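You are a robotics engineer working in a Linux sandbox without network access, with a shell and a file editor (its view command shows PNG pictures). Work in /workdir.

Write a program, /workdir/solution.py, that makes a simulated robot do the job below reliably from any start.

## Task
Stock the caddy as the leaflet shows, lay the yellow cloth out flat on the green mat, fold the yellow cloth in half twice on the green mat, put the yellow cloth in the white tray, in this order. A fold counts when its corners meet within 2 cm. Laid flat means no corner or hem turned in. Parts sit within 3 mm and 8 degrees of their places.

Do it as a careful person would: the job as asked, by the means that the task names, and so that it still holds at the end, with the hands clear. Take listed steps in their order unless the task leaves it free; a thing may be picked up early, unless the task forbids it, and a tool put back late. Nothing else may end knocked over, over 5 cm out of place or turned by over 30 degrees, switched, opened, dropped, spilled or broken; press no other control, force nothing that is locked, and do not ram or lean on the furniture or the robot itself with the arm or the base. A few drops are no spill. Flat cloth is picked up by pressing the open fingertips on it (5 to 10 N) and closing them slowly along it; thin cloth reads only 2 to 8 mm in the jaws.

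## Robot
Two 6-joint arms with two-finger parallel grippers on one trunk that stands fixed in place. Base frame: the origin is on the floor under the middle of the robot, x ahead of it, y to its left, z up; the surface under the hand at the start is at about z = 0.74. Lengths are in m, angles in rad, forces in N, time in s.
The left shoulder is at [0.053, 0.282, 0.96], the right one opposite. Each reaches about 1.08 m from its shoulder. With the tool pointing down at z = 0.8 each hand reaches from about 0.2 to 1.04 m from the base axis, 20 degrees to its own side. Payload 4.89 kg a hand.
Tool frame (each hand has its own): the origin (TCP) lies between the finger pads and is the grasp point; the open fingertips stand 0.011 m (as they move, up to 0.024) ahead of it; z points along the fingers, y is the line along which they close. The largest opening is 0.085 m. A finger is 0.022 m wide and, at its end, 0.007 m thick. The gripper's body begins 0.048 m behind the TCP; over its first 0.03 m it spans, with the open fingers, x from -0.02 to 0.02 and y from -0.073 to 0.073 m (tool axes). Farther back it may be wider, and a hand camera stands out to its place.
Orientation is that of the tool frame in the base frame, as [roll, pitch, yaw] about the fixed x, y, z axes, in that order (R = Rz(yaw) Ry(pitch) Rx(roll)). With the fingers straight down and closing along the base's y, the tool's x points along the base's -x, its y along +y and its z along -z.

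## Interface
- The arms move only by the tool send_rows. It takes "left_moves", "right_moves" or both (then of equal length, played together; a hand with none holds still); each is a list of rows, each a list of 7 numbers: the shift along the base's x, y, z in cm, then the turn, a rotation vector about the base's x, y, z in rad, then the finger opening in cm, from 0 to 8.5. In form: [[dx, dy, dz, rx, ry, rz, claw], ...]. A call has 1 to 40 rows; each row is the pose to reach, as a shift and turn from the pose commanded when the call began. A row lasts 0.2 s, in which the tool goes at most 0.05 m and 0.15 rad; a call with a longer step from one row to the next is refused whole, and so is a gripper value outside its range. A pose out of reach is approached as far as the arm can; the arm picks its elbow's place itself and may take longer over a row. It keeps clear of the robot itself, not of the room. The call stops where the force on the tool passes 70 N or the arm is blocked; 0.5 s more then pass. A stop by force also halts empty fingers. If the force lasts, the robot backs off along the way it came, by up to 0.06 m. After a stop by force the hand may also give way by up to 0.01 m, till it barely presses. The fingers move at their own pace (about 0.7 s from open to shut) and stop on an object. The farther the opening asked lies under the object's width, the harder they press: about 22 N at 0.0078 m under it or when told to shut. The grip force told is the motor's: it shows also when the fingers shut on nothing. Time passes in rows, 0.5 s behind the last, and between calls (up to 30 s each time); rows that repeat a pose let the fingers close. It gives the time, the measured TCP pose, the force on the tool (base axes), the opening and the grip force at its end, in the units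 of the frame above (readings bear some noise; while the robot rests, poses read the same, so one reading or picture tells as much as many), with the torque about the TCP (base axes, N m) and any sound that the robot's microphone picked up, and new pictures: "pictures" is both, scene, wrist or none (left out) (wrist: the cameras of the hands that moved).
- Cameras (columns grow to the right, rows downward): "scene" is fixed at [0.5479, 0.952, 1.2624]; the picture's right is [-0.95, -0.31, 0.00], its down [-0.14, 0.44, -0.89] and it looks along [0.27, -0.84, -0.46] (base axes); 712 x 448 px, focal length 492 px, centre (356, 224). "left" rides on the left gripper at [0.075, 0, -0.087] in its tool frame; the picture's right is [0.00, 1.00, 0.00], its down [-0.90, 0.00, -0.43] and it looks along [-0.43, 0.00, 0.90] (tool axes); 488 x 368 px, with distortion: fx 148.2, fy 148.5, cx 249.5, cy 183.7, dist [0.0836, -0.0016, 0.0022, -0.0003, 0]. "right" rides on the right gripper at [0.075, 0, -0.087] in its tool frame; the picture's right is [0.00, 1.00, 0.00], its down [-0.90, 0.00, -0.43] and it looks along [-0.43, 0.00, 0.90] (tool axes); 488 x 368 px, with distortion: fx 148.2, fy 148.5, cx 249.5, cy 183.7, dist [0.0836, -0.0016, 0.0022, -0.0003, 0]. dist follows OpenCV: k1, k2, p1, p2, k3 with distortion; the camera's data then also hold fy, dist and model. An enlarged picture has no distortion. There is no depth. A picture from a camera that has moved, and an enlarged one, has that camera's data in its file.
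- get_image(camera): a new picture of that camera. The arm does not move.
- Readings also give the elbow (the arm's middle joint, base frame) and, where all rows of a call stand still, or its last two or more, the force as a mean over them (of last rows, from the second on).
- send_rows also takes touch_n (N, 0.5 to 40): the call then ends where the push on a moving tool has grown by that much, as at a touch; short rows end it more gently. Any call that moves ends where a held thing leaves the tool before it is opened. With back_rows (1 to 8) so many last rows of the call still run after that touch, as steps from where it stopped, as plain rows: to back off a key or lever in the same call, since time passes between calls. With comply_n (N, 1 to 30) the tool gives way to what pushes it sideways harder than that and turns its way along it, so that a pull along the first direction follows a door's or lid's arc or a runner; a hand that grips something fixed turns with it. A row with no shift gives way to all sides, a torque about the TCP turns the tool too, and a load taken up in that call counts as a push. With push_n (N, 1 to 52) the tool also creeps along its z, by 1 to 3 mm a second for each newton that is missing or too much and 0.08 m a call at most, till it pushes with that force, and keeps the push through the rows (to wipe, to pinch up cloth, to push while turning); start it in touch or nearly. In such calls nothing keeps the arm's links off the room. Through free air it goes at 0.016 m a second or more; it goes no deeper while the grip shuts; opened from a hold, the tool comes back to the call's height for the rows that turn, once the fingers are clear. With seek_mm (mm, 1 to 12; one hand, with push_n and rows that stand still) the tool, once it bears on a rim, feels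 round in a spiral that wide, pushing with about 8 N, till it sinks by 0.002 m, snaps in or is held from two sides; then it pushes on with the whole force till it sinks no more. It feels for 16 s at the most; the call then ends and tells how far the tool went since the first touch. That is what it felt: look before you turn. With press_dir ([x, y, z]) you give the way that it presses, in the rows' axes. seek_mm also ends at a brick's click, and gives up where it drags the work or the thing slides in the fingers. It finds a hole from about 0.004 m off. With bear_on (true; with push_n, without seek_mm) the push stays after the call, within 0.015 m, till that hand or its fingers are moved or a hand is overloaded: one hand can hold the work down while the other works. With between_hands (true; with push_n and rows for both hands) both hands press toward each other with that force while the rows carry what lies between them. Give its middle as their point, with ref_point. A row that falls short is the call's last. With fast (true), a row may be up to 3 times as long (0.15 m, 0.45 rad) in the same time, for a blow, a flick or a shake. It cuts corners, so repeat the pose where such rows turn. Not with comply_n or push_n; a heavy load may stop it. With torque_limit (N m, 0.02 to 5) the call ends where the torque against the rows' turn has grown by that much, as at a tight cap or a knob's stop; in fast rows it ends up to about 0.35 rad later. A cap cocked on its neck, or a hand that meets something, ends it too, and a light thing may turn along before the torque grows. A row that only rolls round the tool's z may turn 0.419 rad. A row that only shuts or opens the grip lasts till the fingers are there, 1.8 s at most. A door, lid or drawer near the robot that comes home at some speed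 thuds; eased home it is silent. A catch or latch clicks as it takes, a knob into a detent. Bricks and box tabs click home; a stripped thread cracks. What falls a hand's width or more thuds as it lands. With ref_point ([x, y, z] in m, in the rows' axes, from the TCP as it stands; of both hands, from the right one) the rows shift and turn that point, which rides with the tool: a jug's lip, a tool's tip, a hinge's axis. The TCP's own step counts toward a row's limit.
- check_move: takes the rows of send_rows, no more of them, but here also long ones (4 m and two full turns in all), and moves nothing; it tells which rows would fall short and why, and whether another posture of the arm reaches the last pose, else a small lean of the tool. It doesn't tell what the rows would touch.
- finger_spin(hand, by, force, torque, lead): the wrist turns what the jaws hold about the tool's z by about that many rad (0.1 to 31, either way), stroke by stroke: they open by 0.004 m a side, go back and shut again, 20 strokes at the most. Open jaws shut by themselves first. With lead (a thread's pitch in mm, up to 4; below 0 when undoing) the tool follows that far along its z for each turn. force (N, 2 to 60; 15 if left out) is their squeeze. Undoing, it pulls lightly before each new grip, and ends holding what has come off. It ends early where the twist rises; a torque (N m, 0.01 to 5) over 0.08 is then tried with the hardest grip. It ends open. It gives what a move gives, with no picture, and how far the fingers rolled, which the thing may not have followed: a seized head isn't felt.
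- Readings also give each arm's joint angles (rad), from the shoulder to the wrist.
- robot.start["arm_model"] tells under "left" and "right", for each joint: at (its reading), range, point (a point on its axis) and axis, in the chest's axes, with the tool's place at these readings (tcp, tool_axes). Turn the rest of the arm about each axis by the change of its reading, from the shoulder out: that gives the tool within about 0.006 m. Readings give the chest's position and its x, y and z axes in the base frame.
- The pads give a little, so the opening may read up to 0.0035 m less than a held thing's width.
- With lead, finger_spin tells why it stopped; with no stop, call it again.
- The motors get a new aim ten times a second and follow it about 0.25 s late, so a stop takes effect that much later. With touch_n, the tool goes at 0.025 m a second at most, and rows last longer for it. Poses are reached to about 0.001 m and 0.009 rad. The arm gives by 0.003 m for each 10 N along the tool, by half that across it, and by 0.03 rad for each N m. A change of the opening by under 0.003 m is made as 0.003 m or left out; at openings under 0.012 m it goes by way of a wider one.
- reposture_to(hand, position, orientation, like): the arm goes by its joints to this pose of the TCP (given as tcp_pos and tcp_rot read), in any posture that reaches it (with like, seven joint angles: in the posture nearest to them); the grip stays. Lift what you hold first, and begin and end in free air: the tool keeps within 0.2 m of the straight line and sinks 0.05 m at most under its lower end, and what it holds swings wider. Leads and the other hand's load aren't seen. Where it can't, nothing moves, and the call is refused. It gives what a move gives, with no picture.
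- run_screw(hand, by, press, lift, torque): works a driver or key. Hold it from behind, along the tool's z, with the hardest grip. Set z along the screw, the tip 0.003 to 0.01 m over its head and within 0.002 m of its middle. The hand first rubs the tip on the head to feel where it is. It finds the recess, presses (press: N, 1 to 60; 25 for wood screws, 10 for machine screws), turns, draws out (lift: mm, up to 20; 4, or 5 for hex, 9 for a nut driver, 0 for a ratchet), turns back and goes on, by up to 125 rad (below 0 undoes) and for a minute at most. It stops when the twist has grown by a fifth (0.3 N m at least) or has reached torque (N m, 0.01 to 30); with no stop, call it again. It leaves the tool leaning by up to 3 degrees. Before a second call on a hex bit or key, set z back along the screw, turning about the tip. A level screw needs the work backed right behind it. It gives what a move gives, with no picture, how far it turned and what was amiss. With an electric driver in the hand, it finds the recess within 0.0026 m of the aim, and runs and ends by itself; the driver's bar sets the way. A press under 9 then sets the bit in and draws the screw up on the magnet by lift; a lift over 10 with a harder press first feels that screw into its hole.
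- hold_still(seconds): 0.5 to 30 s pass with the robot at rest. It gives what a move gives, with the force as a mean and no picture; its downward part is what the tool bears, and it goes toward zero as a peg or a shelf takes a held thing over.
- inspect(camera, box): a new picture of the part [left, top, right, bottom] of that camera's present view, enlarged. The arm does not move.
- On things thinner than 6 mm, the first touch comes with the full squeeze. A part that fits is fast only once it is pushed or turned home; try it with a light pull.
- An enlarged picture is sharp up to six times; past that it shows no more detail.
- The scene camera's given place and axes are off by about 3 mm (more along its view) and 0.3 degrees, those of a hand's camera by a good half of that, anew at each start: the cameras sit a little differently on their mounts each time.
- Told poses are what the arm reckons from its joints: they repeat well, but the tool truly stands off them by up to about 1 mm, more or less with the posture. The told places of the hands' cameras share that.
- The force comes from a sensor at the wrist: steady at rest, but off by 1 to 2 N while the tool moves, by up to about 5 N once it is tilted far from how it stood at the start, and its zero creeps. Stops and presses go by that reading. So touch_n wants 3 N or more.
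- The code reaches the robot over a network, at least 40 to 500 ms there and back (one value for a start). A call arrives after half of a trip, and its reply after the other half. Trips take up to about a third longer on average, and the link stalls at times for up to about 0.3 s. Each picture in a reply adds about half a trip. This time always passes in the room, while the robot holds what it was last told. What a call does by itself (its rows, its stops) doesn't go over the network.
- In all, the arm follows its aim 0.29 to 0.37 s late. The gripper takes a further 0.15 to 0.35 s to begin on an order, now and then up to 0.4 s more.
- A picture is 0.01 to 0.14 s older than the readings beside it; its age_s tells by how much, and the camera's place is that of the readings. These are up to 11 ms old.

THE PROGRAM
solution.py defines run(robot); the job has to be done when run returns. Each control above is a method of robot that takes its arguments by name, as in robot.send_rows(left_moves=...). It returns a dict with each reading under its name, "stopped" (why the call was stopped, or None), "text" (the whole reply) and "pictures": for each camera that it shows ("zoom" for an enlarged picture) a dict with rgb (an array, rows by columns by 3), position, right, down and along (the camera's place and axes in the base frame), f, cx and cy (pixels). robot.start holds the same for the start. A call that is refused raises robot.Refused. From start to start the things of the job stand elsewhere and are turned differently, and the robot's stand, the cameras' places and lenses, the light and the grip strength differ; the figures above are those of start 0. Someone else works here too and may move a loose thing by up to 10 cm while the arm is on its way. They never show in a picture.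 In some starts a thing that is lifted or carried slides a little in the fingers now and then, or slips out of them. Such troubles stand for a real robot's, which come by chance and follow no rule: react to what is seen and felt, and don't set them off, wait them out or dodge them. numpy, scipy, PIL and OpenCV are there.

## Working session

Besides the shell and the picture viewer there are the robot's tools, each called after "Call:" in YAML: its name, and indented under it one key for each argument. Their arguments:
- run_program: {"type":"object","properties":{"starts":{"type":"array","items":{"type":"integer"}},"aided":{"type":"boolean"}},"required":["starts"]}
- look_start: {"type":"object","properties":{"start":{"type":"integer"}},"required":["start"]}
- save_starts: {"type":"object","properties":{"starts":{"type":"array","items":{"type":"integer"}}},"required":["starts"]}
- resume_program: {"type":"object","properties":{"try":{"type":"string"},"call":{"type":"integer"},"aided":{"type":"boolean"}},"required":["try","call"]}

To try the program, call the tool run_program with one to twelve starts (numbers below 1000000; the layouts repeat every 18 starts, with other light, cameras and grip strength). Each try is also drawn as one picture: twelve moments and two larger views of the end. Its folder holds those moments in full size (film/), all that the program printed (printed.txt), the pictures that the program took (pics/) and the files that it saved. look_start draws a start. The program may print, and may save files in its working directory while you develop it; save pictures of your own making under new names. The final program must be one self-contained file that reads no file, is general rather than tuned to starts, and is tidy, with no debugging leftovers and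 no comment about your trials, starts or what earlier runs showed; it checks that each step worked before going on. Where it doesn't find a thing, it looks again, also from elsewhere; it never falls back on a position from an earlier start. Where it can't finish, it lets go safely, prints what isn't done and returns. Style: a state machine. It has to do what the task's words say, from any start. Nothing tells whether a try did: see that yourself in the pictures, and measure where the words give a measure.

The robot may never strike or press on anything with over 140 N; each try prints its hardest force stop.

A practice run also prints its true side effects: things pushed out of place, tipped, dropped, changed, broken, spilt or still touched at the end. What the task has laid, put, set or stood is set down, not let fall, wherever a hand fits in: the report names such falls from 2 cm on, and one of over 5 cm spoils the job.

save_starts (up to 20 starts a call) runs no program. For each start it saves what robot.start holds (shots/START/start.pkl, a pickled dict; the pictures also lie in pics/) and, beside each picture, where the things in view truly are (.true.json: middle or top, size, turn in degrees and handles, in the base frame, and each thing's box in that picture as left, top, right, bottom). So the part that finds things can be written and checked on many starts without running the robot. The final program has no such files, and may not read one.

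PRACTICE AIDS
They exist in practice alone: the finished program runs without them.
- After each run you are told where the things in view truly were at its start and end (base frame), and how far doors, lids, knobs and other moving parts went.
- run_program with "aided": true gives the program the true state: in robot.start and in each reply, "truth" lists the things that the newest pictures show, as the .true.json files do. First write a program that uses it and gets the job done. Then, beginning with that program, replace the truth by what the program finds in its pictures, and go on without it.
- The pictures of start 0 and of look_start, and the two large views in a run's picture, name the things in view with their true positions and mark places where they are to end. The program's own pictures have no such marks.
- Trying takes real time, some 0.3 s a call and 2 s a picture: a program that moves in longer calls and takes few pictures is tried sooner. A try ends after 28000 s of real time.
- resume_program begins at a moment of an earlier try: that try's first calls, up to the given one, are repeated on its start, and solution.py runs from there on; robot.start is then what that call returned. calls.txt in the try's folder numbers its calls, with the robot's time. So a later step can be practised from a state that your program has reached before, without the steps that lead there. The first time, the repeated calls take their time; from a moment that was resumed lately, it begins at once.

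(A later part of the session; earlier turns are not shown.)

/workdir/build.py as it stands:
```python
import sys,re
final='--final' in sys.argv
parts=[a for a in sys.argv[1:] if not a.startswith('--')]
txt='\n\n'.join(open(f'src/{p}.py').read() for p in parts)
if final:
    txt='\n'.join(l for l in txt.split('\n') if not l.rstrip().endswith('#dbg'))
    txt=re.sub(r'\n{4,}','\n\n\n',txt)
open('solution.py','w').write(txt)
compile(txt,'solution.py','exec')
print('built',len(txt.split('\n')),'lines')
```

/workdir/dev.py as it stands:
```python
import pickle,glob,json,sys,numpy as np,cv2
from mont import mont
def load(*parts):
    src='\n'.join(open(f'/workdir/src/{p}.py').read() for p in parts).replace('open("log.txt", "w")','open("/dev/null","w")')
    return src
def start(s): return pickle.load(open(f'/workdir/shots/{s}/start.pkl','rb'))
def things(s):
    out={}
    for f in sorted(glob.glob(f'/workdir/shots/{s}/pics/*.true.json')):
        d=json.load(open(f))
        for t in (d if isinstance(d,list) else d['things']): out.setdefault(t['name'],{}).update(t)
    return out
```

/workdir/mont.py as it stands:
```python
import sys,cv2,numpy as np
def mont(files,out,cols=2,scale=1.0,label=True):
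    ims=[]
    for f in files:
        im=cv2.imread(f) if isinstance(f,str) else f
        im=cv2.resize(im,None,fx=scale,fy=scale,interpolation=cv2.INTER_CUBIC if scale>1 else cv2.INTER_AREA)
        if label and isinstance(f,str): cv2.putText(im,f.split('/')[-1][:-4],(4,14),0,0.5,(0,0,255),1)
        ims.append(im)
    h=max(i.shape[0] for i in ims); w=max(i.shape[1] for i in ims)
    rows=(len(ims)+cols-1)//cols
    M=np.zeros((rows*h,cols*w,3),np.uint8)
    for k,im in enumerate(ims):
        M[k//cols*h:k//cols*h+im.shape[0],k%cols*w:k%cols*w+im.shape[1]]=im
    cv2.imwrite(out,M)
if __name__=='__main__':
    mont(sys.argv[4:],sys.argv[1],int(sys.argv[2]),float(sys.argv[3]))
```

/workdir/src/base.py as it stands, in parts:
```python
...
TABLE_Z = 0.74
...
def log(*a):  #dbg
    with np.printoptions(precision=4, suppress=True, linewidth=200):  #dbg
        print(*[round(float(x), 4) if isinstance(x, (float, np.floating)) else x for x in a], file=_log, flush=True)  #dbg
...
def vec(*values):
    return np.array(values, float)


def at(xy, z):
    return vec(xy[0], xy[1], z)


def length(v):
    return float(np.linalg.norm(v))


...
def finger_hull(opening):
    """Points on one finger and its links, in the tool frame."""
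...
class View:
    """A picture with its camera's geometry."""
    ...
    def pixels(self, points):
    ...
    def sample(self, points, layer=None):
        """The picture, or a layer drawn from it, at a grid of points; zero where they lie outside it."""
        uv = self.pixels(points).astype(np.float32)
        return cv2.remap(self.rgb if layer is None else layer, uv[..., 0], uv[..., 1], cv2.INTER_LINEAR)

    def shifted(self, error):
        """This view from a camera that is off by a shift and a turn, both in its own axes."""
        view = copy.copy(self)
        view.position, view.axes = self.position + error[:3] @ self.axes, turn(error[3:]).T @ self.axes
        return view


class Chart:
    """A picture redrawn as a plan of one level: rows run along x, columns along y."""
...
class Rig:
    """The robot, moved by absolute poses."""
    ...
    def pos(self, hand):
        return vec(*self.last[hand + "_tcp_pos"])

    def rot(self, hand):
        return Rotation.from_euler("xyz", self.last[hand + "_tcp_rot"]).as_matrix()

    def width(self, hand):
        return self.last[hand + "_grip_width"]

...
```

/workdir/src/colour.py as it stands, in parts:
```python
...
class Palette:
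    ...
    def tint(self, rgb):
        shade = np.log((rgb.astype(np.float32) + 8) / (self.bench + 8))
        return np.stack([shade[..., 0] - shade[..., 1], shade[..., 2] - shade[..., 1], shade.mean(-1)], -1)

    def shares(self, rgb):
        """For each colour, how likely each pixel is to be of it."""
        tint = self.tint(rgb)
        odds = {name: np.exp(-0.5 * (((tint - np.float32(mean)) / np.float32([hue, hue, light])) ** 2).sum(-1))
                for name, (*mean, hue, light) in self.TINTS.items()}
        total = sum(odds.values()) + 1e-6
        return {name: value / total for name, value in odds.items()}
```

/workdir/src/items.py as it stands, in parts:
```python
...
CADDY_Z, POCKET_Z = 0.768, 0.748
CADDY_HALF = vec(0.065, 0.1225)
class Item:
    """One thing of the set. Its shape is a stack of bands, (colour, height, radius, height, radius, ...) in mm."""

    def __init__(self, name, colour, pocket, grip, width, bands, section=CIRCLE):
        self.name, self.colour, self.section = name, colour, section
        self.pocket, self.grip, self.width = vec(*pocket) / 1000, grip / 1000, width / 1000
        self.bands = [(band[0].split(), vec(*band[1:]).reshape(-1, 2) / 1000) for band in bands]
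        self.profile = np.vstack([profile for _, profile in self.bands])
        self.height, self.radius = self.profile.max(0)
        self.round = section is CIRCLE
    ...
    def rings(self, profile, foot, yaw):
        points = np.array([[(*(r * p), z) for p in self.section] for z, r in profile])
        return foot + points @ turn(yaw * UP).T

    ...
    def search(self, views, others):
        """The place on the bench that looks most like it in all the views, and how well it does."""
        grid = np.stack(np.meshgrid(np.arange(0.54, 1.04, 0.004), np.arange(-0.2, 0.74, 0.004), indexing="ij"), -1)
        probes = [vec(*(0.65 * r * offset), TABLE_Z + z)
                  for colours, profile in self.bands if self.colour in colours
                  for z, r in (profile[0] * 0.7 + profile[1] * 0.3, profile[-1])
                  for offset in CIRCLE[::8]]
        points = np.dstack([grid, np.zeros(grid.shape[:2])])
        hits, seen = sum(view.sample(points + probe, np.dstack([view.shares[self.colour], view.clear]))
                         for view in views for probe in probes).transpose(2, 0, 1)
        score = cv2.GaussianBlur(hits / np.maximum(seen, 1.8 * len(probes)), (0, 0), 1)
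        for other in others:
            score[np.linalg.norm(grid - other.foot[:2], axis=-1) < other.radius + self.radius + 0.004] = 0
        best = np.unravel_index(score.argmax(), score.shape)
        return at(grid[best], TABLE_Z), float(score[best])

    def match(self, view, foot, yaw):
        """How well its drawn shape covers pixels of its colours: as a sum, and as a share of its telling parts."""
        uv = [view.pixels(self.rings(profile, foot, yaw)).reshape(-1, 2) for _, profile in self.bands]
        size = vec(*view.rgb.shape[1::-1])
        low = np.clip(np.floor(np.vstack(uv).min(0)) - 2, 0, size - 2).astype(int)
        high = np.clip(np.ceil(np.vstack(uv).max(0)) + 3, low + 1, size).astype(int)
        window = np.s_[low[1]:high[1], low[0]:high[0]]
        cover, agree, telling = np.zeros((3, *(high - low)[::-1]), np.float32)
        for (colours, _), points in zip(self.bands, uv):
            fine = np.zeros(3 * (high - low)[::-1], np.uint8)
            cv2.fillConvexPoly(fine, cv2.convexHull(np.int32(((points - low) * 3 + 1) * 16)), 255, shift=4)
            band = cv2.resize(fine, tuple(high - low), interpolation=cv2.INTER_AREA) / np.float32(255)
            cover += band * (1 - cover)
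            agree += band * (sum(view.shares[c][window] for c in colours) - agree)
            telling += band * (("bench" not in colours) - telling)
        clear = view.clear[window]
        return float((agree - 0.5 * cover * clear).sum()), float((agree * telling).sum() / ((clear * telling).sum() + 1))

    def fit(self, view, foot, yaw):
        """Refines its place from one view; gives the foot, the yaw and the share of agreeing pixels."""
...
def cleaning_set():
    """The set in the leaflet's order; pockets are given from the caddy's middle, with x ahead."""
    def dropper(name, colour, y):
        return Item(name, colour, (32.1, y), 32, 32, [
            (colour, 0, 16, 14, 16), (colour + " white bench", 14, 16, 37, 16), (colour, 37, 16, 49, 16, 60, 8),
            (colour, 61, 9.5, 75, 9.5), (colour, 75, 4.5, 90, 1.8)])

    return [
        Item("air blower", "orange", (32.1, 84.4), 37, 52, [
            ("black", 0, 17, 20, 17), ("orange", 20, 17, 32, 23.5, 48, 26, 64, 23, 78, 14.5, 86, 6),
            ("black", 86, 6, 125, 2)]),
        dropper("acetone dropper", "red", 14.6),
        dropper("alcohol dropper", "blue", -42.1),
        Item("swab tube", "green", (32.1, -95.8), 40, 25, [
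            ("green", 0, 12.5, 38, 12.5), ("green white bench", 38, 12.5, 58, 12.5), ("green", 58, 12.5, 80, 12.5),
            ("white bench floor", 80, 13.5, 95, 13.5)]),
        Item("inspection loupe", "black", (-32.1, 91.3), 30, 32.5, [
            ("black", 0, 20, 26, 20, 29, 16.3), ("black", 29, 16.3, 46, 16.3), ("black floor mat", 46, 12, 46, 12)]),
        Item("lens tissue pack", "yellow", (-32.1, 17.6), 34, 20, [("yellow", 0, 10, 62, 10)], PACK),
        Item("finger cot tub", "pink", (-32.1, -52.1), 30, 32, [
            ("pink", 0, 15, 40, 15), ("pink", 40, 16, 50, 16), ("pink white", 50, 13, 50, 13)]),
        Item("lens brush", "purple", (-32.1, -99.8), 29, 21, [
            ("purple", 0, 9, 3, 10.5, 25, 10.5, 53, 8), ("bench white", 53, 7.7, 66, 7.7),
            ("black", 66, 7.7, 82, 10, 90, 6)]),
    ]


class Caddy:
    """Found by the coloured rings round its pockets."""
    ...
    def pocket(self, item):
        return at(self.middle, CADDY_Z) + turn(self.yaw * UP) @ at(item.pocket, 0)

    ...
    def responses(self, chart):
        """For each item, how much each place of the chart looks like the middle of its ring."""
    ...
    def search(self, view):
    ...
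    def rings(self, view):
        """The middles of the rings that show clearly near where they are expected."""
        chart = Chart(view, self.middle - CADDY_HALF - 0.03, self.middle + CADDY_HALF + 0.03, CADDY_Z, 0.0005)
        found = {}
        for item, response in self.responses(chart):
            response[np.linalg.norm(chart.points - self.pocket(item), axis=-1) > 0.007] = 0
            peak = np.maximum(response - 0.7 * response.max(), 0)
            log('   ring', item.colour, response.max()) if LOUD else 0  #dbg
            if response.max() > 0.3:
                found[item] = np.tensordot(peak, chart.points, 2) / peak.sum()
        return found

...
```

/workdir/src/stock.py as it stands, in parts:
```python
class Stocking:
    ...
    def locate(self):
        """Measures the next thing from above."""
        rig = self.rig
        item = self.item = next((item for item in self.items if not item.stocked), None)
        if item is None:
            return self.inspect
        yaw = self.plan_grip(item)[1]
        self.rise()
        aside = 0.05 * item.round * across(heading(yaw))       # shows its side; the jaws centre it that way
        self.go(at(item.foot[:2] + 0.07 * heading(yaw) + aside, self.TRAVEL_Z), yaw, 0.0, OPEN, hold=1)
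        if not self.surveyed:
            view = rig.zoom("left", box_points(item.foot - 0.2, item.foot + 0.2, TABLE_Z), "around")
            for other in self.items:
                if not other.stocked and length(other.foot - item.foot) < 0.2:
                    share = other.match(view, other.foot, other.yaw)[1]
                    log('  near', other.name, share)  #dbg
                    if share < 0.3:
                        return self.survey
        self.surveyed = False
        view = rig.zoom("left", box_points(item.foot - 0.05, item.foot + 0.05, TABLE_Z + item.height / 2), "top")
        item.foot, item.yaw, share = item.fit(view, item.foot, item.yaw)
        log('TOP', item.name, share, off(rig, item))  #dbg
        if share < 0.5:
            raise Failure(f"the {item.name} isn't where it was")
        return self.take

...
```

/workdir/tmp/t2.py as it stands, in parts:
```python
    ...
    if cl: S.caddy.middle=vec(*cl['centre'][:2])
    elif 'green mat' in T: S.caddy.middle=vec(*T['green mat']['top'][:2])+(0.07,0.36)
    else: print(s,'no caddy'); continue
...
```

View /workdir/tmp/m.png

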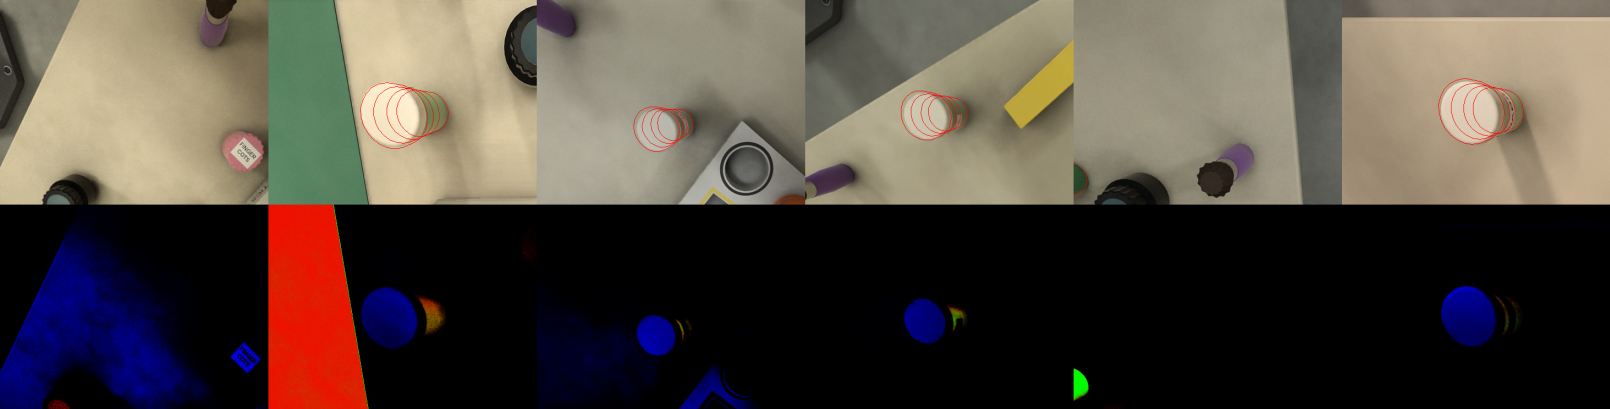

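```bash
cd /workdir && python3 - <<'EOF'
p='src/items.py'; s=open(p).read()
s=s.replace('''    """One thing of the set. Its shape is a stack of bands, (colour, height, radius, height, radius, ...) in mm."""''',
'''    """One thing of the set. Its shape is a stack of bands, (colours, height, radius, height, radius, ...) in mm.

    A band with the colour "any" may look like anything, as labels and shaded white do.
    """''')
s=s.replace('''            agree += band * (sum(view.shares[c][window] for c in colours) - agree)
            telling += band * (("bench" not in colours) - telling)
        clear = view.clear[window]
        return float((agree - 0.5 * cover * clear).sum()), float((agree * telling).sum() / ((clear * telling).sum() + 1))
''','''            agree += band * (sum(view.shares[c][window] for c in colours if c != "any") - agree)
            telling += band * (("any" not in colours) - telling)
        hits, area = float((agree * telling).sum()), float((view.clear[window] * telling).sum())
        return (float(agree.sum()) + hits - area) / 2, hits / (area + 1)
''')
s=s.replace('''        cover, agree, telling = np.zeros((3, *(high - low)[::-1]), np.float32)''','''        agree, telling = np.zeros((2, *(high - low)[::-1]), np.float32)''')
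s=s.replace('''            cover += band * (1 - cover)
''','')
s=s.replace('colour + " white bench"','colour + " any"').replace('"green white bench"','"green any"').replace('"white bench floor"','"white any"').replace('"bench white"','"any"').replace('"black floor mat"','"black any"').replace('"pink white"','"pink any"')
s=s.replace("if self.colour in colours\n","if colours == [self.colour]\n")
open(p,'w').write(s)
p='src/stock.py'; s=open(p).read()
s=s.replace("aside = 0.05 *","aside = 0.1 *")
s=s.replace("if not other.stocked and length(other.foot - item.foot) < 0.2:","if not other.stocked and 0.08 < length((other.foot - view.position)[:2]) < 0.25:")
open(p,'w').write(s)
EOF
cat > tmp/t4.py <<'EOF'
import dev, numpy as np, glob, pickle
exec(dev.load('base','colour','items','stock'))
def mk(g,f):
    d=pickle.load(open(f,'rb')); v=View(d['pic']).shifted(d['error']); g.last=d['last']
    v.clear=np.ones(v.rgb.shape[:2],np.float32)
    for side in (1, -1):
        finger = finger_hull(g.width('left')) * (1.15, side, 1)
        outline = v.pixels(g.pos('left') + finger[finger[:, 2] > -0.06] @ g.rot('left').T)
        cv2.fillConvexPoly(v.clear, cv2.convexHull(np.int32(outline)), 0)
    v.clear = cv2.erode(v.clear, np.ones((7, 7)))
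    v.shares={k:x*v.clear for k,x in g.palette['left'].shares(v.rgb).items()}; return v
for s in range(10):
    class R: start=dev.start(s)
    g=Rig(R()); T=dev.things(s)
    views=[mk(g,f) for f in sorted(glob.glob(f'runs/026_start{s}/z*_survey.pkl'))[3:6]]
    found=[]; out=[]
    for it in sorted(cleaning_set(),key=lambda i:i.colour=='black'):
        foot,score=it.search(views,found); near=min(views,key=lambda v:length(v.position-foot))
        it.foot,it.yaw,sh=it.fit(near,foot,0); found.append(it)
        e=length(it.foot[:2]-T[it.name]['centre'][:2])*1000 if it.name in T else -1
        out.append(f"{it.colour[:3]} {score:.2f} {sh:.2f} {e:.0f}|")
    print(s,*out)
    for f in sorted(glob.glob(f'runs/027_start{s}/z*_pre.pkl')):
        v=mk(g,f); it=min(found,key=lambda i:length(i.foot[:2]-g.pos('left')[:2])); foot=at(T[it.name]['centre'],.74)
        ft,_,sh=it.fit(v,foot,0); print('   pre',it.name,round(sh,2),np.round((ft-foot)@g.rot('left')*1000,1)[:2])
EOF
python3 - < tmp/t4.py
```

```text
0 ora 0.80 0.89 1| red 0.64 0.82 1| blu 0.72 0.77 2| gre 0.30 0.00 1| yel 0.96 0.96 2| pin 0.54 0.75 1| pur 0.33 0.54 3| bla 0.51 0.70 1|
   pre air blower 0.95 [-1.   0.6]
   pre acetone dropper 0.83 [0.8 0.9]
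   pre alcohol dropper 0.83 [0.2 0.3]
   pre swab tube 0.45 [0.2 1. ]
   pre swab tube 0.47 [0.2 0.8]
   pre swab tube 0.46 [0.1 0.9]
1 ora 0.80 0.91 2| red 0.81 0.88 2| blu 0.72 0.80 2| gre 0.43 0.42 1| yel 0.94 0.91 1| pin 0.54 0.81 1| pur 0.33 0.65 1| bla 0.57 0.70 1|
2 ora 0.82 0.92 1| red 0.65 0.76 2| blu 0.76 0.77 3| gre 0.27 0.16 2| yel 0.98 0.96 1| pin 0.59 0.73 2| pur 0.33 0.60 2| bla 0.25 0.59 2|
3 ora 0.85 0.91 1| red 0.53 0.89 1| blu 0.69 0.74 2| gre 0.24 0.39 2| yel 0.94 0.97 1| pin 0.53 0.75 1| pur 0.50 0.79 2| bla 0.58 0.76 1|
4 ora 0.83 0.89 2| red 0.43 0.70 1| blu 0.63 0.90 1| gre 0.37 0.29 3| yel 0.97 0.96 2| pin 0.55 0.79 2| pur 0.42 0.63 4| bla 0.51 0.68 1|
5 ora 0.83 0.90 1| red 0.75 0.80 1| blu 0.76 0.87 1| gre 0.28 0.01 1| yel 0.96 0.88 1| pin 0.59 0.84 2| pur 0.36 0.55 1| bla 0.60 0.70 1|
   pre air blower 0.96 [-1.6  0.5]
   pre acetone dropper 0.87 [-0.9  0.8]
   pre alcohol dropper 0.89 [-0.8  0.4]
6 ora 0.78 0.90 1| red 0.79 0.81 1| blu 0.78 0.84 2| gre 0.25 0.18 2| yel 0.97 0.89 2| pin 0.55 0.83 1| pur 0.23 0.50 1| bla 0.55 0.54 2|
7 ora 0.84 0.88 1| red 0.75 0.82 1| blu 0.73 0.76 1| gre 0.25 0.27 1| yel 0.96 0.93 1| pin 0.50 0.79 1| pur 0.27 0.63 0| bla 0.60 0.71 1|
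8 ora 0.86 0.90 2| red 0.75 0.83 2| blu 0.71 0.83 4| gre 0.23 0.27 2| yel 0.95 0.90 4| pin 0.57 0.80 3| pur 0.31 0.45 3| bla 0.45 0.64 2|
9 ora 0.86 0.90 1| red 0.74 0.81 2| blu 0.78 0.89 2| gre 0.49 0.62 1| yel 0.97 0.95 1| pin 0.58 0.78 2| pur 0.43 0.83 1| bla 0.61 0.68 1|
   pre air blower 0.96 [-1.  -1.1]
   pre acetone dropper 0.86 [-2.1 -0.5]
   pre alcohol dropper 0.91 [-1.2 -1.2]
   pre swab tube 0.82 [-0.5 -0.8]
   pre swab tube 0.81 [-0.3 -1. ]
```

```bash
cd /workdir && cat > tmp/lib.py <<'EOF'
def mk(g,f):
    d=pickle.load(open(f,'rb')); h=d['camera']; v=View(d['pic']).shifted(d['error']); g.last=d['last']; v.truth=d['truth']
    v.clear=np.ones(v.rgb.shape[:2],np.float32)
    for side in (1, -1):
        finger = finger_hull(g.width(h)) * (1.15, side, 1)
        outline = v.pixels(g.pos(h) + finger[finger[:, 2] > -0.06] @ g.rot(h).T)
        cv2.fillConvexPoly(v.clear, cv2.convexHull(np.int32(outline)), 0)
    v.clear = cv2.erode(v.clear, np.ones((7, 7)))
    v.shares={k:x*v.clear for k,x in g.palette[h].shares(v.rgb).items()}; return v
def rig_of(s):
    class R: start=dev.start(s)
    return Rig(R())
EOF
cat > tmp/t5.py <<'EOF'
import dev, numpy as np, glob, pickle
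exec(dev.load('base','colour','items','stock')); exec(open('tmp/lib.py').read())
img=np.full((800,1600,3),255,np.uint8)
cols={'orange':(0,128,255),'red':(0,0,255),'blue':(255,0,0),'green':(0,200,0),'yellow':(0,200,200),'pink':(200,150,255),'purple':(160,0,160),'black':(0,0,0),'mat':(128,128,0),'bench':(150,150,150)}
rng=np.random.default_rng(0)
def put(t,c):
    t=t[rng.permutation(len(t))[:60]]
    for a,b,l in t:
        cv2.circle(img,(int(400+a*330),int(400-b*330)),1,cols[c],-1); cv2.circle(img,(int(1200+a*330),int(150-l*250)),1,cols[c],-1)
for s in range(10):
    g=rig_of(s); T=dev.things(s)
    for f in sorted(glob.glob(f'runs/026_start{s}/z*_survey.pkl'))[3:6]:
        v=mk(g,f); tint=g.palette['left'].tint(v.rgb)
        for it in cleaning_set():
            if it.name not in T: continue
            m=np.zeros(v.rgb.shape[:2],np.uint8)
            for c,pr in it.bands:
                cv2.fillConvexPoly(m,cv2.convexHull(np.int32(v.pixels(it.rings(pr,at(T[it.name]['centre'],.74),math.radians(T[it.name]['yaw']))).reshape(-1,2))),int(c==[it.colour]))
            m=(cv2.erode(m,np.ones((5,5)))*v.clear)>0
            if m.any(): put(tint[m],it.colour)
        if 'green mat' in T:
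            c=vec(*T['green mat']['top'][:2]); ch=Chart(v,c-.17,c+.17,.742,.005); t=g.palette['left'].tint(ch.rgb)[v.sample(ch.points,v.clear)>.99]
            if len(t): put(t,'mat')
        ch=Chart(v,(.66,.2),(1.,.55),.74,.005); t=g.palette['left'].tint(ch.rgb)[v.sample(ch.points,v.clear)>.99]; put(t,'bench')
for k in np.arange(-1,1.1,.2):
    cv2.line(img,(int(400+k*330),0),(int(400+k*330),800),(220,220,220)); cv2.line(img,(0,int(400+k*330)),(800,int(400+k*330)),(220,220,220))
cv2.imwrite('tmp/m.png',img)
EOF
python3 - < tmp/t5.py
```

```text
(no output)
```

View /workdir/tmp/m.png

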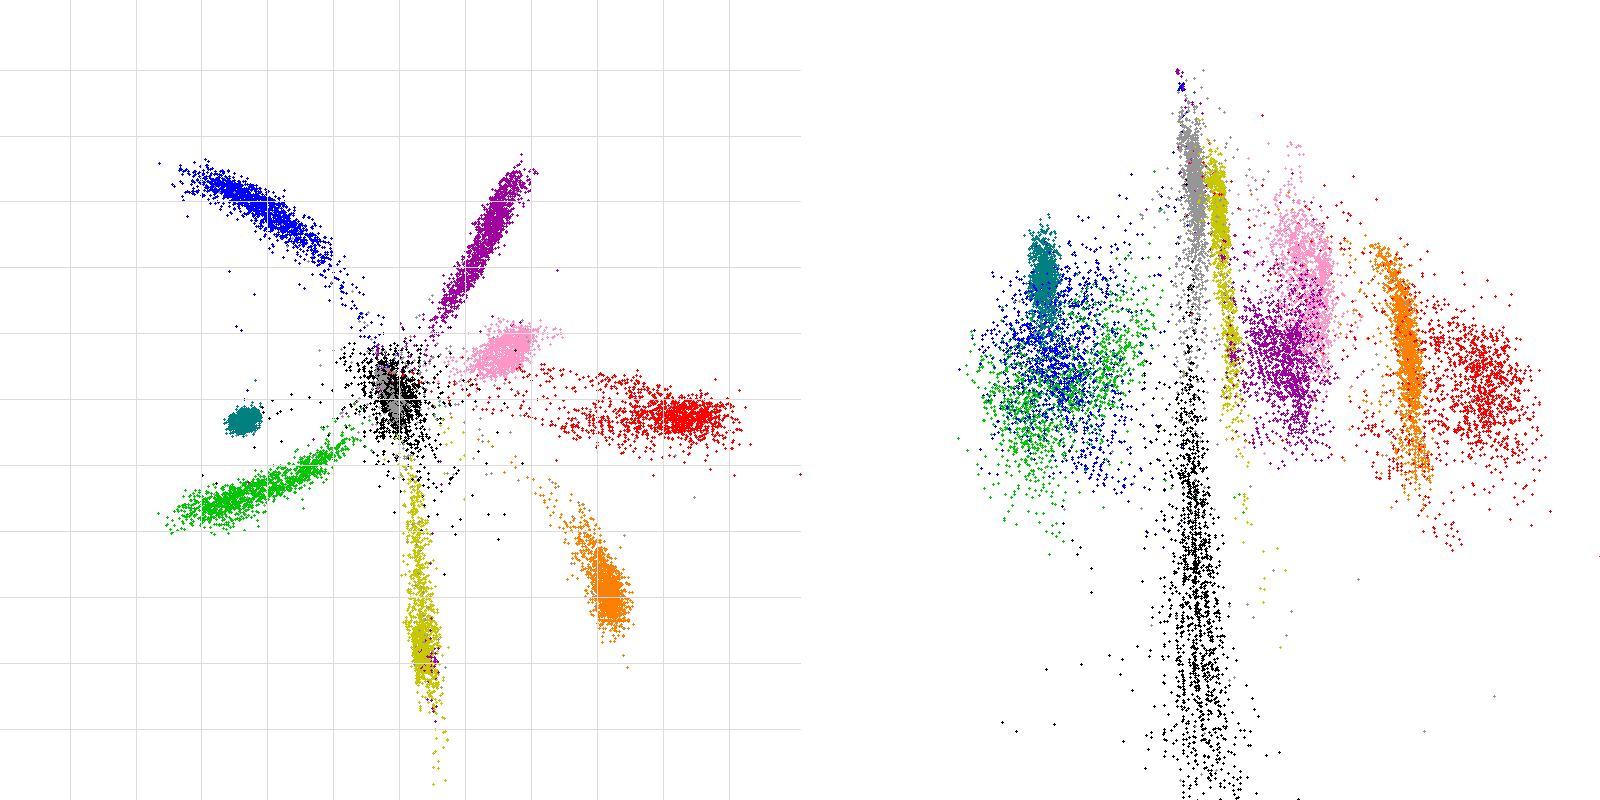

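```bash
cd /workdir && cat > src/colour.py <<'EOF'


# ---------------------------------------------------------------- colours

class Palette:
    """Sorts a camera's pixels by their tint against the bare bench. Gloss may wash a tint out."""

    # log red/green, log blue/green, log brightness; palest part of the tint; spread of the hue, of the brightness
    TINTS = {
        "bench": (0.0, 0.01, -0.2, 1, 0.06, 0.35), "floor": (-0.08, 0.12, -0.7, 0.3, 0.07, 0.3),
        "white": (-0.05, 0.1, 0.27, 0.8, 0.05, 0.1), "black": (-0.01, 0.03, -1.8, 1, 0.13, 0.45),
        "mat": (-0.47, -0.06, -0.45, 0.6, 0.045, 0.35), "green": (-0.62, -0.36, -0.75, 0.38, 0.055, 0.45),
        "orange": (0.65, -0.6, -0.6, 0.5, 0.09, 0.5), "red": (0.92, -0.05, -0.85, 0.5, 0.07, 0.5),
        "blue": (-0.52, 0.66, -0.75, 0.45, 0.09, 0.5), "yellow": (0.07, -0.82, -0.4, 0.4, 0.07, 0.5),
        "pink": (0.38, 0.18, -0.45, 0.6, 0.06, 0.4), "purple": (0.35, 0.68, -0.8, 0.4, 0.06, 0.45),
    }

    def __init__(self, view, side):
        ys = sorted((0.2 * side, 0.55 * side))
        pixels = Chart(view, (0.66, ys[0]), (1.0, ys[1]), TABLE_Z, 0.003).rgb.reshape(-1, 3)
        self.bench = np.median(pixels[pixels.min(1) > 45], 0).astype(np.float32)

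    def tint(self, rgb):
        shade = np.log((rgb.astype(np.float32) + 8) / (self.bench + 8))
        return np.stack([shade[..., 0] - shade[..., 1], shade[..., 2] - shade[..., 1], shade.mean(-1)], -1)

    def shares(self, rgb):
        """For each colour, how likely each pixel is to be of it."""
        red, blue, light = cv2.split(self.tint(rgb))
        odds = {}
        for name, (r, b, level, palest, hue_spread, spread) in self.TINTS.items():
            part = np.clip((red * r + blue * b) / (r * r + b * b), palest, 1.1)
            miss = ((red - part * r) ** 2 + (blue - part * b) ** 2) / hue_spread ** 2 + ((light - level) / spread) ** 2
            odds[name] = np.exp(-0.5 * miss)
        total = sum(odds.values()) + 1e-6
        return {name: value / total for name, value in odds.items()}
EOF
python3 - < tmp/t4.py; cat > tmp/t6.py <<'EOF'
import dev, numpy as np, glob, pickle
exec(dev.load('base','colour','items','stock')); exec(open('tmp/lib.py').read())
for s in range(10):
    g=rig_of(s); items=cleaning_set(); C=Caddy(items,g.palette['left'])
    C.search(mk(g,sorted(glob.glob(f'runs/026_start{s}/z*_survey.pkl'))[2]))
    out=[]
    for f in sorted(glob.glob(f'runs/026_start{s}/z*_calib.pkl')):
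        v=mk(g,f); ch=Chart(v, C.middle - CADDY_HALF - 0.03, C.middle + CADDY_HALF + 0.03, CADDY_Z, 0.0005)
        r=[]
        for item,resp in C.responses(ch):
            resp[np.linalg.norm(ch.points - C.pocket(item), axis=-1) > 0.007] = 0; r.append(resp.max())
        out.append(np.round(r,2))
    print(s,np.round(C.middle,3),round(C.yaw,3),np.min(out,0))
EOF
python3 - < tmp/t6.py
```

```text
0 ora 0.87 0.89 1| red 0.70 0.87 2| blu 0.78 0.87 2| gre 0.34 0.10 1| yel 0.97 0.98 2| pin 0.55 0.83 1| pur 0.51 0.70 2| bla 0.49 0.68 1|
   pre air blower 0.95 [-0.8  0.7]
   pre acetone dropper 0.88 [0.4 0.8]
   pre alcohol dropper 0.91 [-0.4  0.3]
   pre swab tube 0.88 [0.1 0.3]
   pre swab tube 0.88 [0.1 0.2]
   pre swab tube 0.88 [0.2 0.3]
1 ora 0.85 0.89 3| red 0.84 0.91 2| blu 0.77 0.87 2| gre 0.54 0.82 0| yel 0.98 0.97 1| pin 0.53 0.83 1| pur 0.45 0.73 1| bla 0.56 0.68 1|
2 ora 0.85 0.92 1| red 0.69 0.82 2| blu 0.80 0.85 3| gre 0.41 0.71 2| yel 0.99 0.98 1| pin 0.61 0.83 2| pur 0.50 0.79 2| bla 0.25 0.61 2|
3 ora 0.90 0.91 0| red 0.54 0.93 1| blu 0.76 0.84 2| gre 0.34 0.81 1| yel 0.94 0.98 1| pin 0.55 0.84 1| pur 0.62 0.85 1| bla 0.57 0.72 1|
4 ora 0.87 0.89 2| red 0.48 0.78 2| blu 0.66 0.95 1| gre 0.51 0.79 2| yel 0.98 0.98 2| pin 0.54 0.84 2| pur 0.54 0.86 2| bla 0.46 0.68 0|
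5 ora 0.88 0.89 1| red 0.80 0.86 1| blu 0.82 0.91 1| gre 0.37 0.40 0| yel 0.98 0.97 1| pin 0.59 0.89 2| pur 0.50 0.71 1| bla 0.56 0.70 0|
   pre air blower 0.96 [-1.4  0.5]
   pre acetone dropper 0.91 [-0.5  0.7]
   pre alcohol dropper 0.93 [-0.7  0.4]
6 ora 0.83 0.90 0| red 0.82 0.88 1| blu 0.82 0.90 1| gre 0.35 0.67 1| yel 0.98 0.97 2| pin 0.52 0.89 1| pur 0.35 0.63 0| bla 0.53 0.55 1|
7 ora 0.88 0.90 1| red 0.78 0.87 1| blu 0.79 0.85 2| gre 0.37 0.73 1| yel 0.98 0.97 1| pin 0.51 0.88 1| pur 0.38 0.77 0| bla 0.55 0.71 1|
8 ora 0.89 0.90 2| red 0.78 0.88 2| blu 0.79 0.90 3| gre 0.31 0.78 2| yel 0.97 0.91 4| pin 0.55 0.86 3| pur 0.44 0.57 2| bla 0.44 0.64 2|
9 ora 0.89 0.89 1| red 0.77 0.86 2| blu 0.82 0.94 1| gre 0.58 0.90 1| yel 0.96 0.94 1| pin 0.60 0.86 2| pur 0.50 0.84 1| bla 0.61 0.67 1|
   pre air blower 0.96 [-0.9 -1.1]
   pre acetone dropper 0.91 [-1.9 -0.6]
   pre alcohol dropper 0.94 [-1.1 -1.2]
   pre swab tube 0.94 [-0.5 -0.6]
   pre swab tube 0.94 [-0.3 -0.7]
0 [0.89  0.337] 0.0 [0.42 0.55 0.48 0.47 0.42 0.5  0.31 0.44]
1 [0.936 0.342] 0.0 [0.53 0.67 0.58 0.58 0.54 0.57 0.39 0.58]
2 [0.89  0.337] 0.0 [0.4  0.58 0.54 0.51 0.48 0.49 0.34 0.51]
3 [0.888 0.289] 0.0 [0.42 0.56 0.48 0.46 0.48 0.51 0.37 0.45]
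4 [0.888 0.294] 0.0 [0.42 0.56 0.49 0.46 0.47 0.5  0.33 0.44]
5 [0.938 0.292] 0.0 [0.43 0.59 0.53 0.48 0.51 0.52 0.37 0.5 ]
6 [0.938 0.34 ] 0.0 [0.46 0.63 0.58 0.57 0.5  0.53 0.34 0.52]
7 [0.938 0.339] 0.0 [0.36 0.53 0.49 0.45 0.43 0.48 0.32 0.44]
8 [0.89  0.291] 0.0 [0.51 0.62 0.57 0.56 0.58 0.53 0.36 0.52]
9 [0.939 0.391] 0.0 [0.51 0.67 0.6  0.6  0.55 0.56 0.39 0.59]
```

```bash
cd /workdir && sed -i 's/response.max() > 0.3:/response.max() > 0.24:/' src/items.py && python3 build.py base colour items stock exp20
```

```text
built 756 lines
```

Call:
run_program:
  starts: [0,5,2,6]
  aided: true

```text
start 0: the program ran to its end; ended at 271 s after 172 calls; force stops 0; side effects: none; picture: runs/029_start0/film.png
truly, at the start (base frame, m): air blower middle [0.714, 0.305, 0.802], turned -87.0 degrees; acetone dropper middle [0.736, 0.206, 0.785], turned 82.0 degrees; alcohol dropper middle [0.827, 0.185, 0.785], turned 103.0 degrees; swab tube middle [0.786, 0.275, 0.787], turned 131.0 degrees; inspection loupe middle [0.674, 0.237, 0.763], turned -80.0 degrees; lens tissue pack middle [0.709, 0.521, 0.771], turned 114.0 degrees; finger cot tub middle [0.777, 0.381, 0.765], turned -3.0 degrees; lens brush middle [0.696, 0.436, 0.786], turned -100.0 degrees; yellow cloth middle [0.731, -0.386, 0.759], its own corners [[0.697, -0.3, 0.741], [0.743, -0.351, 0.741], [0.735, -0.356, 0.778], [0.627, -0.472, 0.741]], 29% lying open; green mat top [0.82, -0.02, 0.742], turned -90.0 degrees; white tray top [0.999, -0.338, 0.744], turned -70.0 degrees; white tray middle [0.999, -0.338, 0.752], turned -70.0 degrees; cleaning caddy middle [0.89, 0.34, 0.754], turned -90.0 degrees
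truly, at the end (base frame, m): air blower middle [0.921, 0.426, 0.81], turned -87.0 degrees; acetone dropper middle [0.921, 0.357, 0.793], turned 83.0 degrees; alcohol dropper middle [0.92, 0.3, 0.793], turned 103.0 degrees; swab tube middle [0.922, 0.245, 0.795], turned 133.0 degrees; inspection loupe middle [0.854, 0.433, 0.771], turned -80.0 degrees; lens tissue pack middle [0.856, 0.359, 0.779], turned 90.0 degrees; finger cot tub middle [0.855, 0.289, 0.773], turned 66.0 degrees; lens brush middle [0.855, 0.241, 0.794], turned -49.0 degrees; yellow cloth middle [0.731, -0.386, 0.759], its own corners [[0.697, -0.3, 0.741], [0.743, -0.351, 0.741], [0.735, -0.356, 0.778], [0.627, -0.472, 0.741]], 29% lying open; green mat top [0.82, -0.02, 0.742], turned -90.0 degrees; white tray top [0.999, -0.338, 0.744], turned -70.0 degrees; cleaning caddy middle [0.889, 0.341, 0.754], turned -90.0 degrees; leaflet middle [1.128, 0.355, 0.873], turned -88.0 degrees; white tray middle [0.999, -0.338, 0.752], turned -70.0 degrees
truly, parts that move: brown mailer right inner wall turns from 90 (shut) to 0 (open) degrees: -0 at the start, -0 to -0 on the way, -0 at the end; brown mailer right wall top turns from 90 (shut) to 0 (open) degrees: -0 at the start, -0 to -0 on the way, -0 at the end; brown mailer right outer wall turns from 90 (shut) to 0 (open) degrees: -0 at the start, -0 to -0 on the way, -0 at the end
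time 270.9

start 5: the program ran to its end; ended at 254 s after 163 calls; force stops 0; side effects: none; picture: runs/029_start5/film.png
truly, at the start (base frame, m): air blower middle [0.781, 0.209, 0.802], turned -16.0 degrees; acetone dropper middle [0.707, 0.46, 0.785], turned -130.0 degrees; alcohol dropper middle [0.695, 0.191, 0.785], turned 140.0 degrees; swab tube middle [0.823, 0.289, 0.787], turned 0.0 degrees; inspection loupe middle [0.771, 0.308, 0.763], turned -100.0 degrees; lens tissue pack middle [0.785, 0.409, 0.771], turned 47.0 degrees; finger cot tub middle [0.786, 0.14, 0.765], turned -67.0 degrees; lens brush middle [0.689, 0.284, 0.786], turned -109.0 degrees; yellow cloth middle [0.771, -0.395, 0.758], its own corners [[0.725, -0.301, 0.741], [0.796, -0.323, 0.744], [0.807, -0.346, 0.767], [0.696, -0.52, 0.741]], 31% lying open; green mat top [0.87, -0.07, 0.742], turned -90.0 degrees; white tray top [1.092, -0.367, 0.744], turned -68.0 degrees
truly, at the end (base frame, m): air blower middle [0.971, 0.376, 0.81], turned -17.0 degrees; acetone dropper middle [0.971, 0.304, 0.793], turned -87.0 degrees; alcohol dropper middle [0.971, 0.247, 0.793], turned -177.0 degrees; swab tube middle [0.971, 0.193, 0.795], turned 34.0 degrees; inspection loupe middle [0.905, 0.383, 0.771], turned -100.0 degrees; lens tissue pack middle [0.907, 0.307, 0.779], turned 91.0 degrees; finger cot tub middle [0.905, 0.238, 0.773], turned 1.0 degrees; lens brush middle [0.906, 0.189, 0.794], turned -57.0 degrees; yellow cloth middle [0.771, -0.395, 0.758], its own corners [[0.725, -0.301, 0.741], [0.796, -0.323, 0.744], [0.807, -0.346, 0.767], [0.696, -0.52, 0.741]], 31% lying open; green mat top [0.87, -0.07, 0.742], turned -90.0 degrees; white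 tray top [1.092, -0.367, 0.744], turned -68.0 degrees; cleaning caddy middle [0.94, 0.29, 0.754], turned -90.0 degrees; leaflet middle [1.19, 0.207, 0.873], turned -93.0 degrees
truly, parts that move: brown mailer right inner wall turns from 90 (shut) to 0 (open) degrees: -0 at the start, -0 to -0 on the way, -0 at the end; brown mailer right wall top turns from 90 (shut) to 0 (open) degrees: -0 at the start, -0 to -0 on the way, -0 at the end; brown mailer right outer wall turns from 90 (shut) to 0 (open) degrees: -0 at the start, -0 to -0 on the way, -0 at the end
time 253.9

start 2: the program ran to its end; ended at 315 s after 163 calls; force stops 0; side effects: none; picture: runs/029_start2/film.png
truly, at the start (base frame, m): air blower middle [0.675, 0.298, 0.802], turned 11.0 degrees; acetone dropper middle [0.912, 0.545, 0.785], turned -122.0 degrees; alcohol dropper middle [0.726, 0.484, 0.785], turned 168.0 degrees; swab tube middle [0.782, 0.422, 0.787], turned -135.0 degrees; inspection loupe middle [0.601, 0.021, 0.763], turned 76.0 degrees; lens tissue pack middle [0.716, 0.566, 0.771], turned 134.0 degrees; finger cot tub middle [0.784, 0.277, 0.765], turned -65.0 degrees; lens brush middle [0.658, 0.426, 0.786], turned -96.0 degrees; yellow cloth middle [0.73, -0.333, 0.757], its own corners [[0.696, -0.244, 0.741], [0.782, -0.28, 0.742], [0.783, -0.289, 0.746], [0.622, -0.39, 0.741]], 26% lying open; green mat top [0.82, -0.02, 0.742], turned -90.0 degrees; white tray top [1.053, -0.322, 0.744], turned -55.0 degrees; cleaning caddy middle [0.89, 0.34, 0.754], turned -90.0 degrees
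truly, at the end (base frame, m): air blower middle [0.922, 0.425, 0.81], turned 20.0 degrees; acetone dropper middle [0.921, 0.356, 0.793], turned -122.0 degrees; alcohol dropper middle [0.921, 0.299, 0.793], turned 168.0 degrees; swab tube middle [0.922, 0.244, 0.795], turned -135.0 degrees; inspection loupe middle [0.856, 0.432, 0.771], turned 75.0 degrees; lens tissue pack middle [0.857, 0.359, 0.779], turned 90.0 degrees; finger cot tub middle [0.857, 0.287, 0.773], turned 3.0 degrees; lens brush middle [0.856, 0.239, 0.794], turned -44.0 degrees; yellow cloth middle [0.73, -0.333, 0.757], its own corners [[0.696, -0.244, 0.741], [0.782, -0.28, 0.742], [0.783, -0.289, 0.746], [0.622, -0.39, 0.741]], 26% lying open; green mat top [0.82, -0.02, 0.742], turned -90.0 degrees; white tray top [1.053, -0.322, 0.744], turned -55.0 degrees; cleaning caddy middle [0.89, 0.34, 0.754], turned -90.0 degrees; leaflet middle [1.129, 0.315, 0.873], turned -81.0 degrees
truly, parts that move: brown mailer right inner wall turns from 90 (shut) to 0 (open) degrees: -0 at the start, -0 to -0 on the way, -0 at the end; brown mailer right lid wing turns from 90 (shut) to 0 (open) degrees: 0 at the start, 0 to 0 on the way, 0 at the end; brown mailer right wall top turns from 90 (shut) to 0 (open) degrees: -0 at the start, -0 to -0 on the way, -0 at the end; brown mailer right outer wall turns from 90 (shut) to 0 (open) degrees: -0 at the start, -0 to -0 on the way, -0 at the end
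time 314.0

start 6: the program ran to its end; ended at 266 s after 149 calls; force stops 0; side effects: none; picture: runs/029_start6/film.png
truly, at the start (base frame, m): air blower middle [0.932, 0.526, 0.802], turned -87.0 degrees; acetone dropper middle [0.836, 0.424, 0.785], turned 69.0 degrees; alcohol dropper middle [0.761, 0.556, 0.785], turned -146.0 degrees; swab tube middle [0.687, 0.313, 0.787], turned -136.0 degrees; inspection loupe middle [0.747, 0.28, 0.763], turned 89.0 degrees; lens tissue pack middle [0.83, 0.284, 0.771], turned -103.0 degrees; finger cot tub middle [0.745, 0.198, 0.765], turned -87.0 degrees; lens brush middle [0.691, 0.266, 0.786], turned -101.0 degrees; yellow cloth middle [0.766, -0.376, 0.757], its own corners [[0.73, -0.285, 0.746], [0.806, -0.333, 0.743], [0.811, -0.349, 0.77], [0.663, -0.429, 0.741]], 30% lying open; green mat top [0.87, -0.02, 0.742], turned -90.0 degrees; white tray top [1.028, -0.371, 0.744], turned -73.0 degrees; cleaning caddy middle [0.94, 0.34, 0.754], turned -90.0 degrees
truly, at the end (base frame, m): air blower middle [0.971, 0.425, 0.81], turned -87.0 degrees; acetone dropper middle [0.971, 0.354, 0.793], turned 112.0 degrees; alcohol dropper middle [0.971, 0.297, 0.793], turned -103.0 degrees; swab tube middle [0.973, 0.245, 0.795], turned -134.0 degrees; inspection loupe middle [0.905, 0.432, 0.771], turned 89.0 degrees; lens tissue pack middle [0.906, 0.358, 0.779], turned -90.0 degrees; finger cot tub middle [0.906, 0.287, 0.773], turned -19.0 degrees; lens brush middle [0.906, 0.239, 0.794], turned -49.0 degrees; yellow cloth middle [0.766, -0.376, 0.757], its own corners [[0.73, -0.285, 0.746], [0.806, -0.333, 0.743], [0.811, -0.349, 0.77], [0.663, -0.429, 0.741]], 30% lying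 open; green mat top [0.87, -0.02, 0.742], turned -90.0 degrees; white tray top [1.028, -0.371, 0.744], turned -73.0 degrees; cleaning caddy middle [0.94, 0.34, 0.754], turned -90.0 degrees; leaflet middle [1.181, 0.358, 0.873], turned -87.0 degrees
truly, parts that move: brown mailer right inner wall turns from 90 (shut) to 0 (open) degrees: -0 at the start, -0 to -0 on the way, -0 at the end; brown mailer right lid wing turns from 90 (shut) to 0 (open) degrees: 0 at the start, 0 to 0 on the way, 0 at the end; brown mailer right wall top turns from 90 (shut) to 0 (open) degrees: -0 at the start, -0 to -0 on the way, -0 at the end; brown mailer right outer wall turns from 90 (shut) to 0 (open) degrees: -0 at the start, -0 to -0 on the way, -0 at the end; brown mailer right back ear turns from 90 (shut) to 0 (open) degrees: 0 at the start, 0 to 0 on the way, 0 at the end
time 265.9
```

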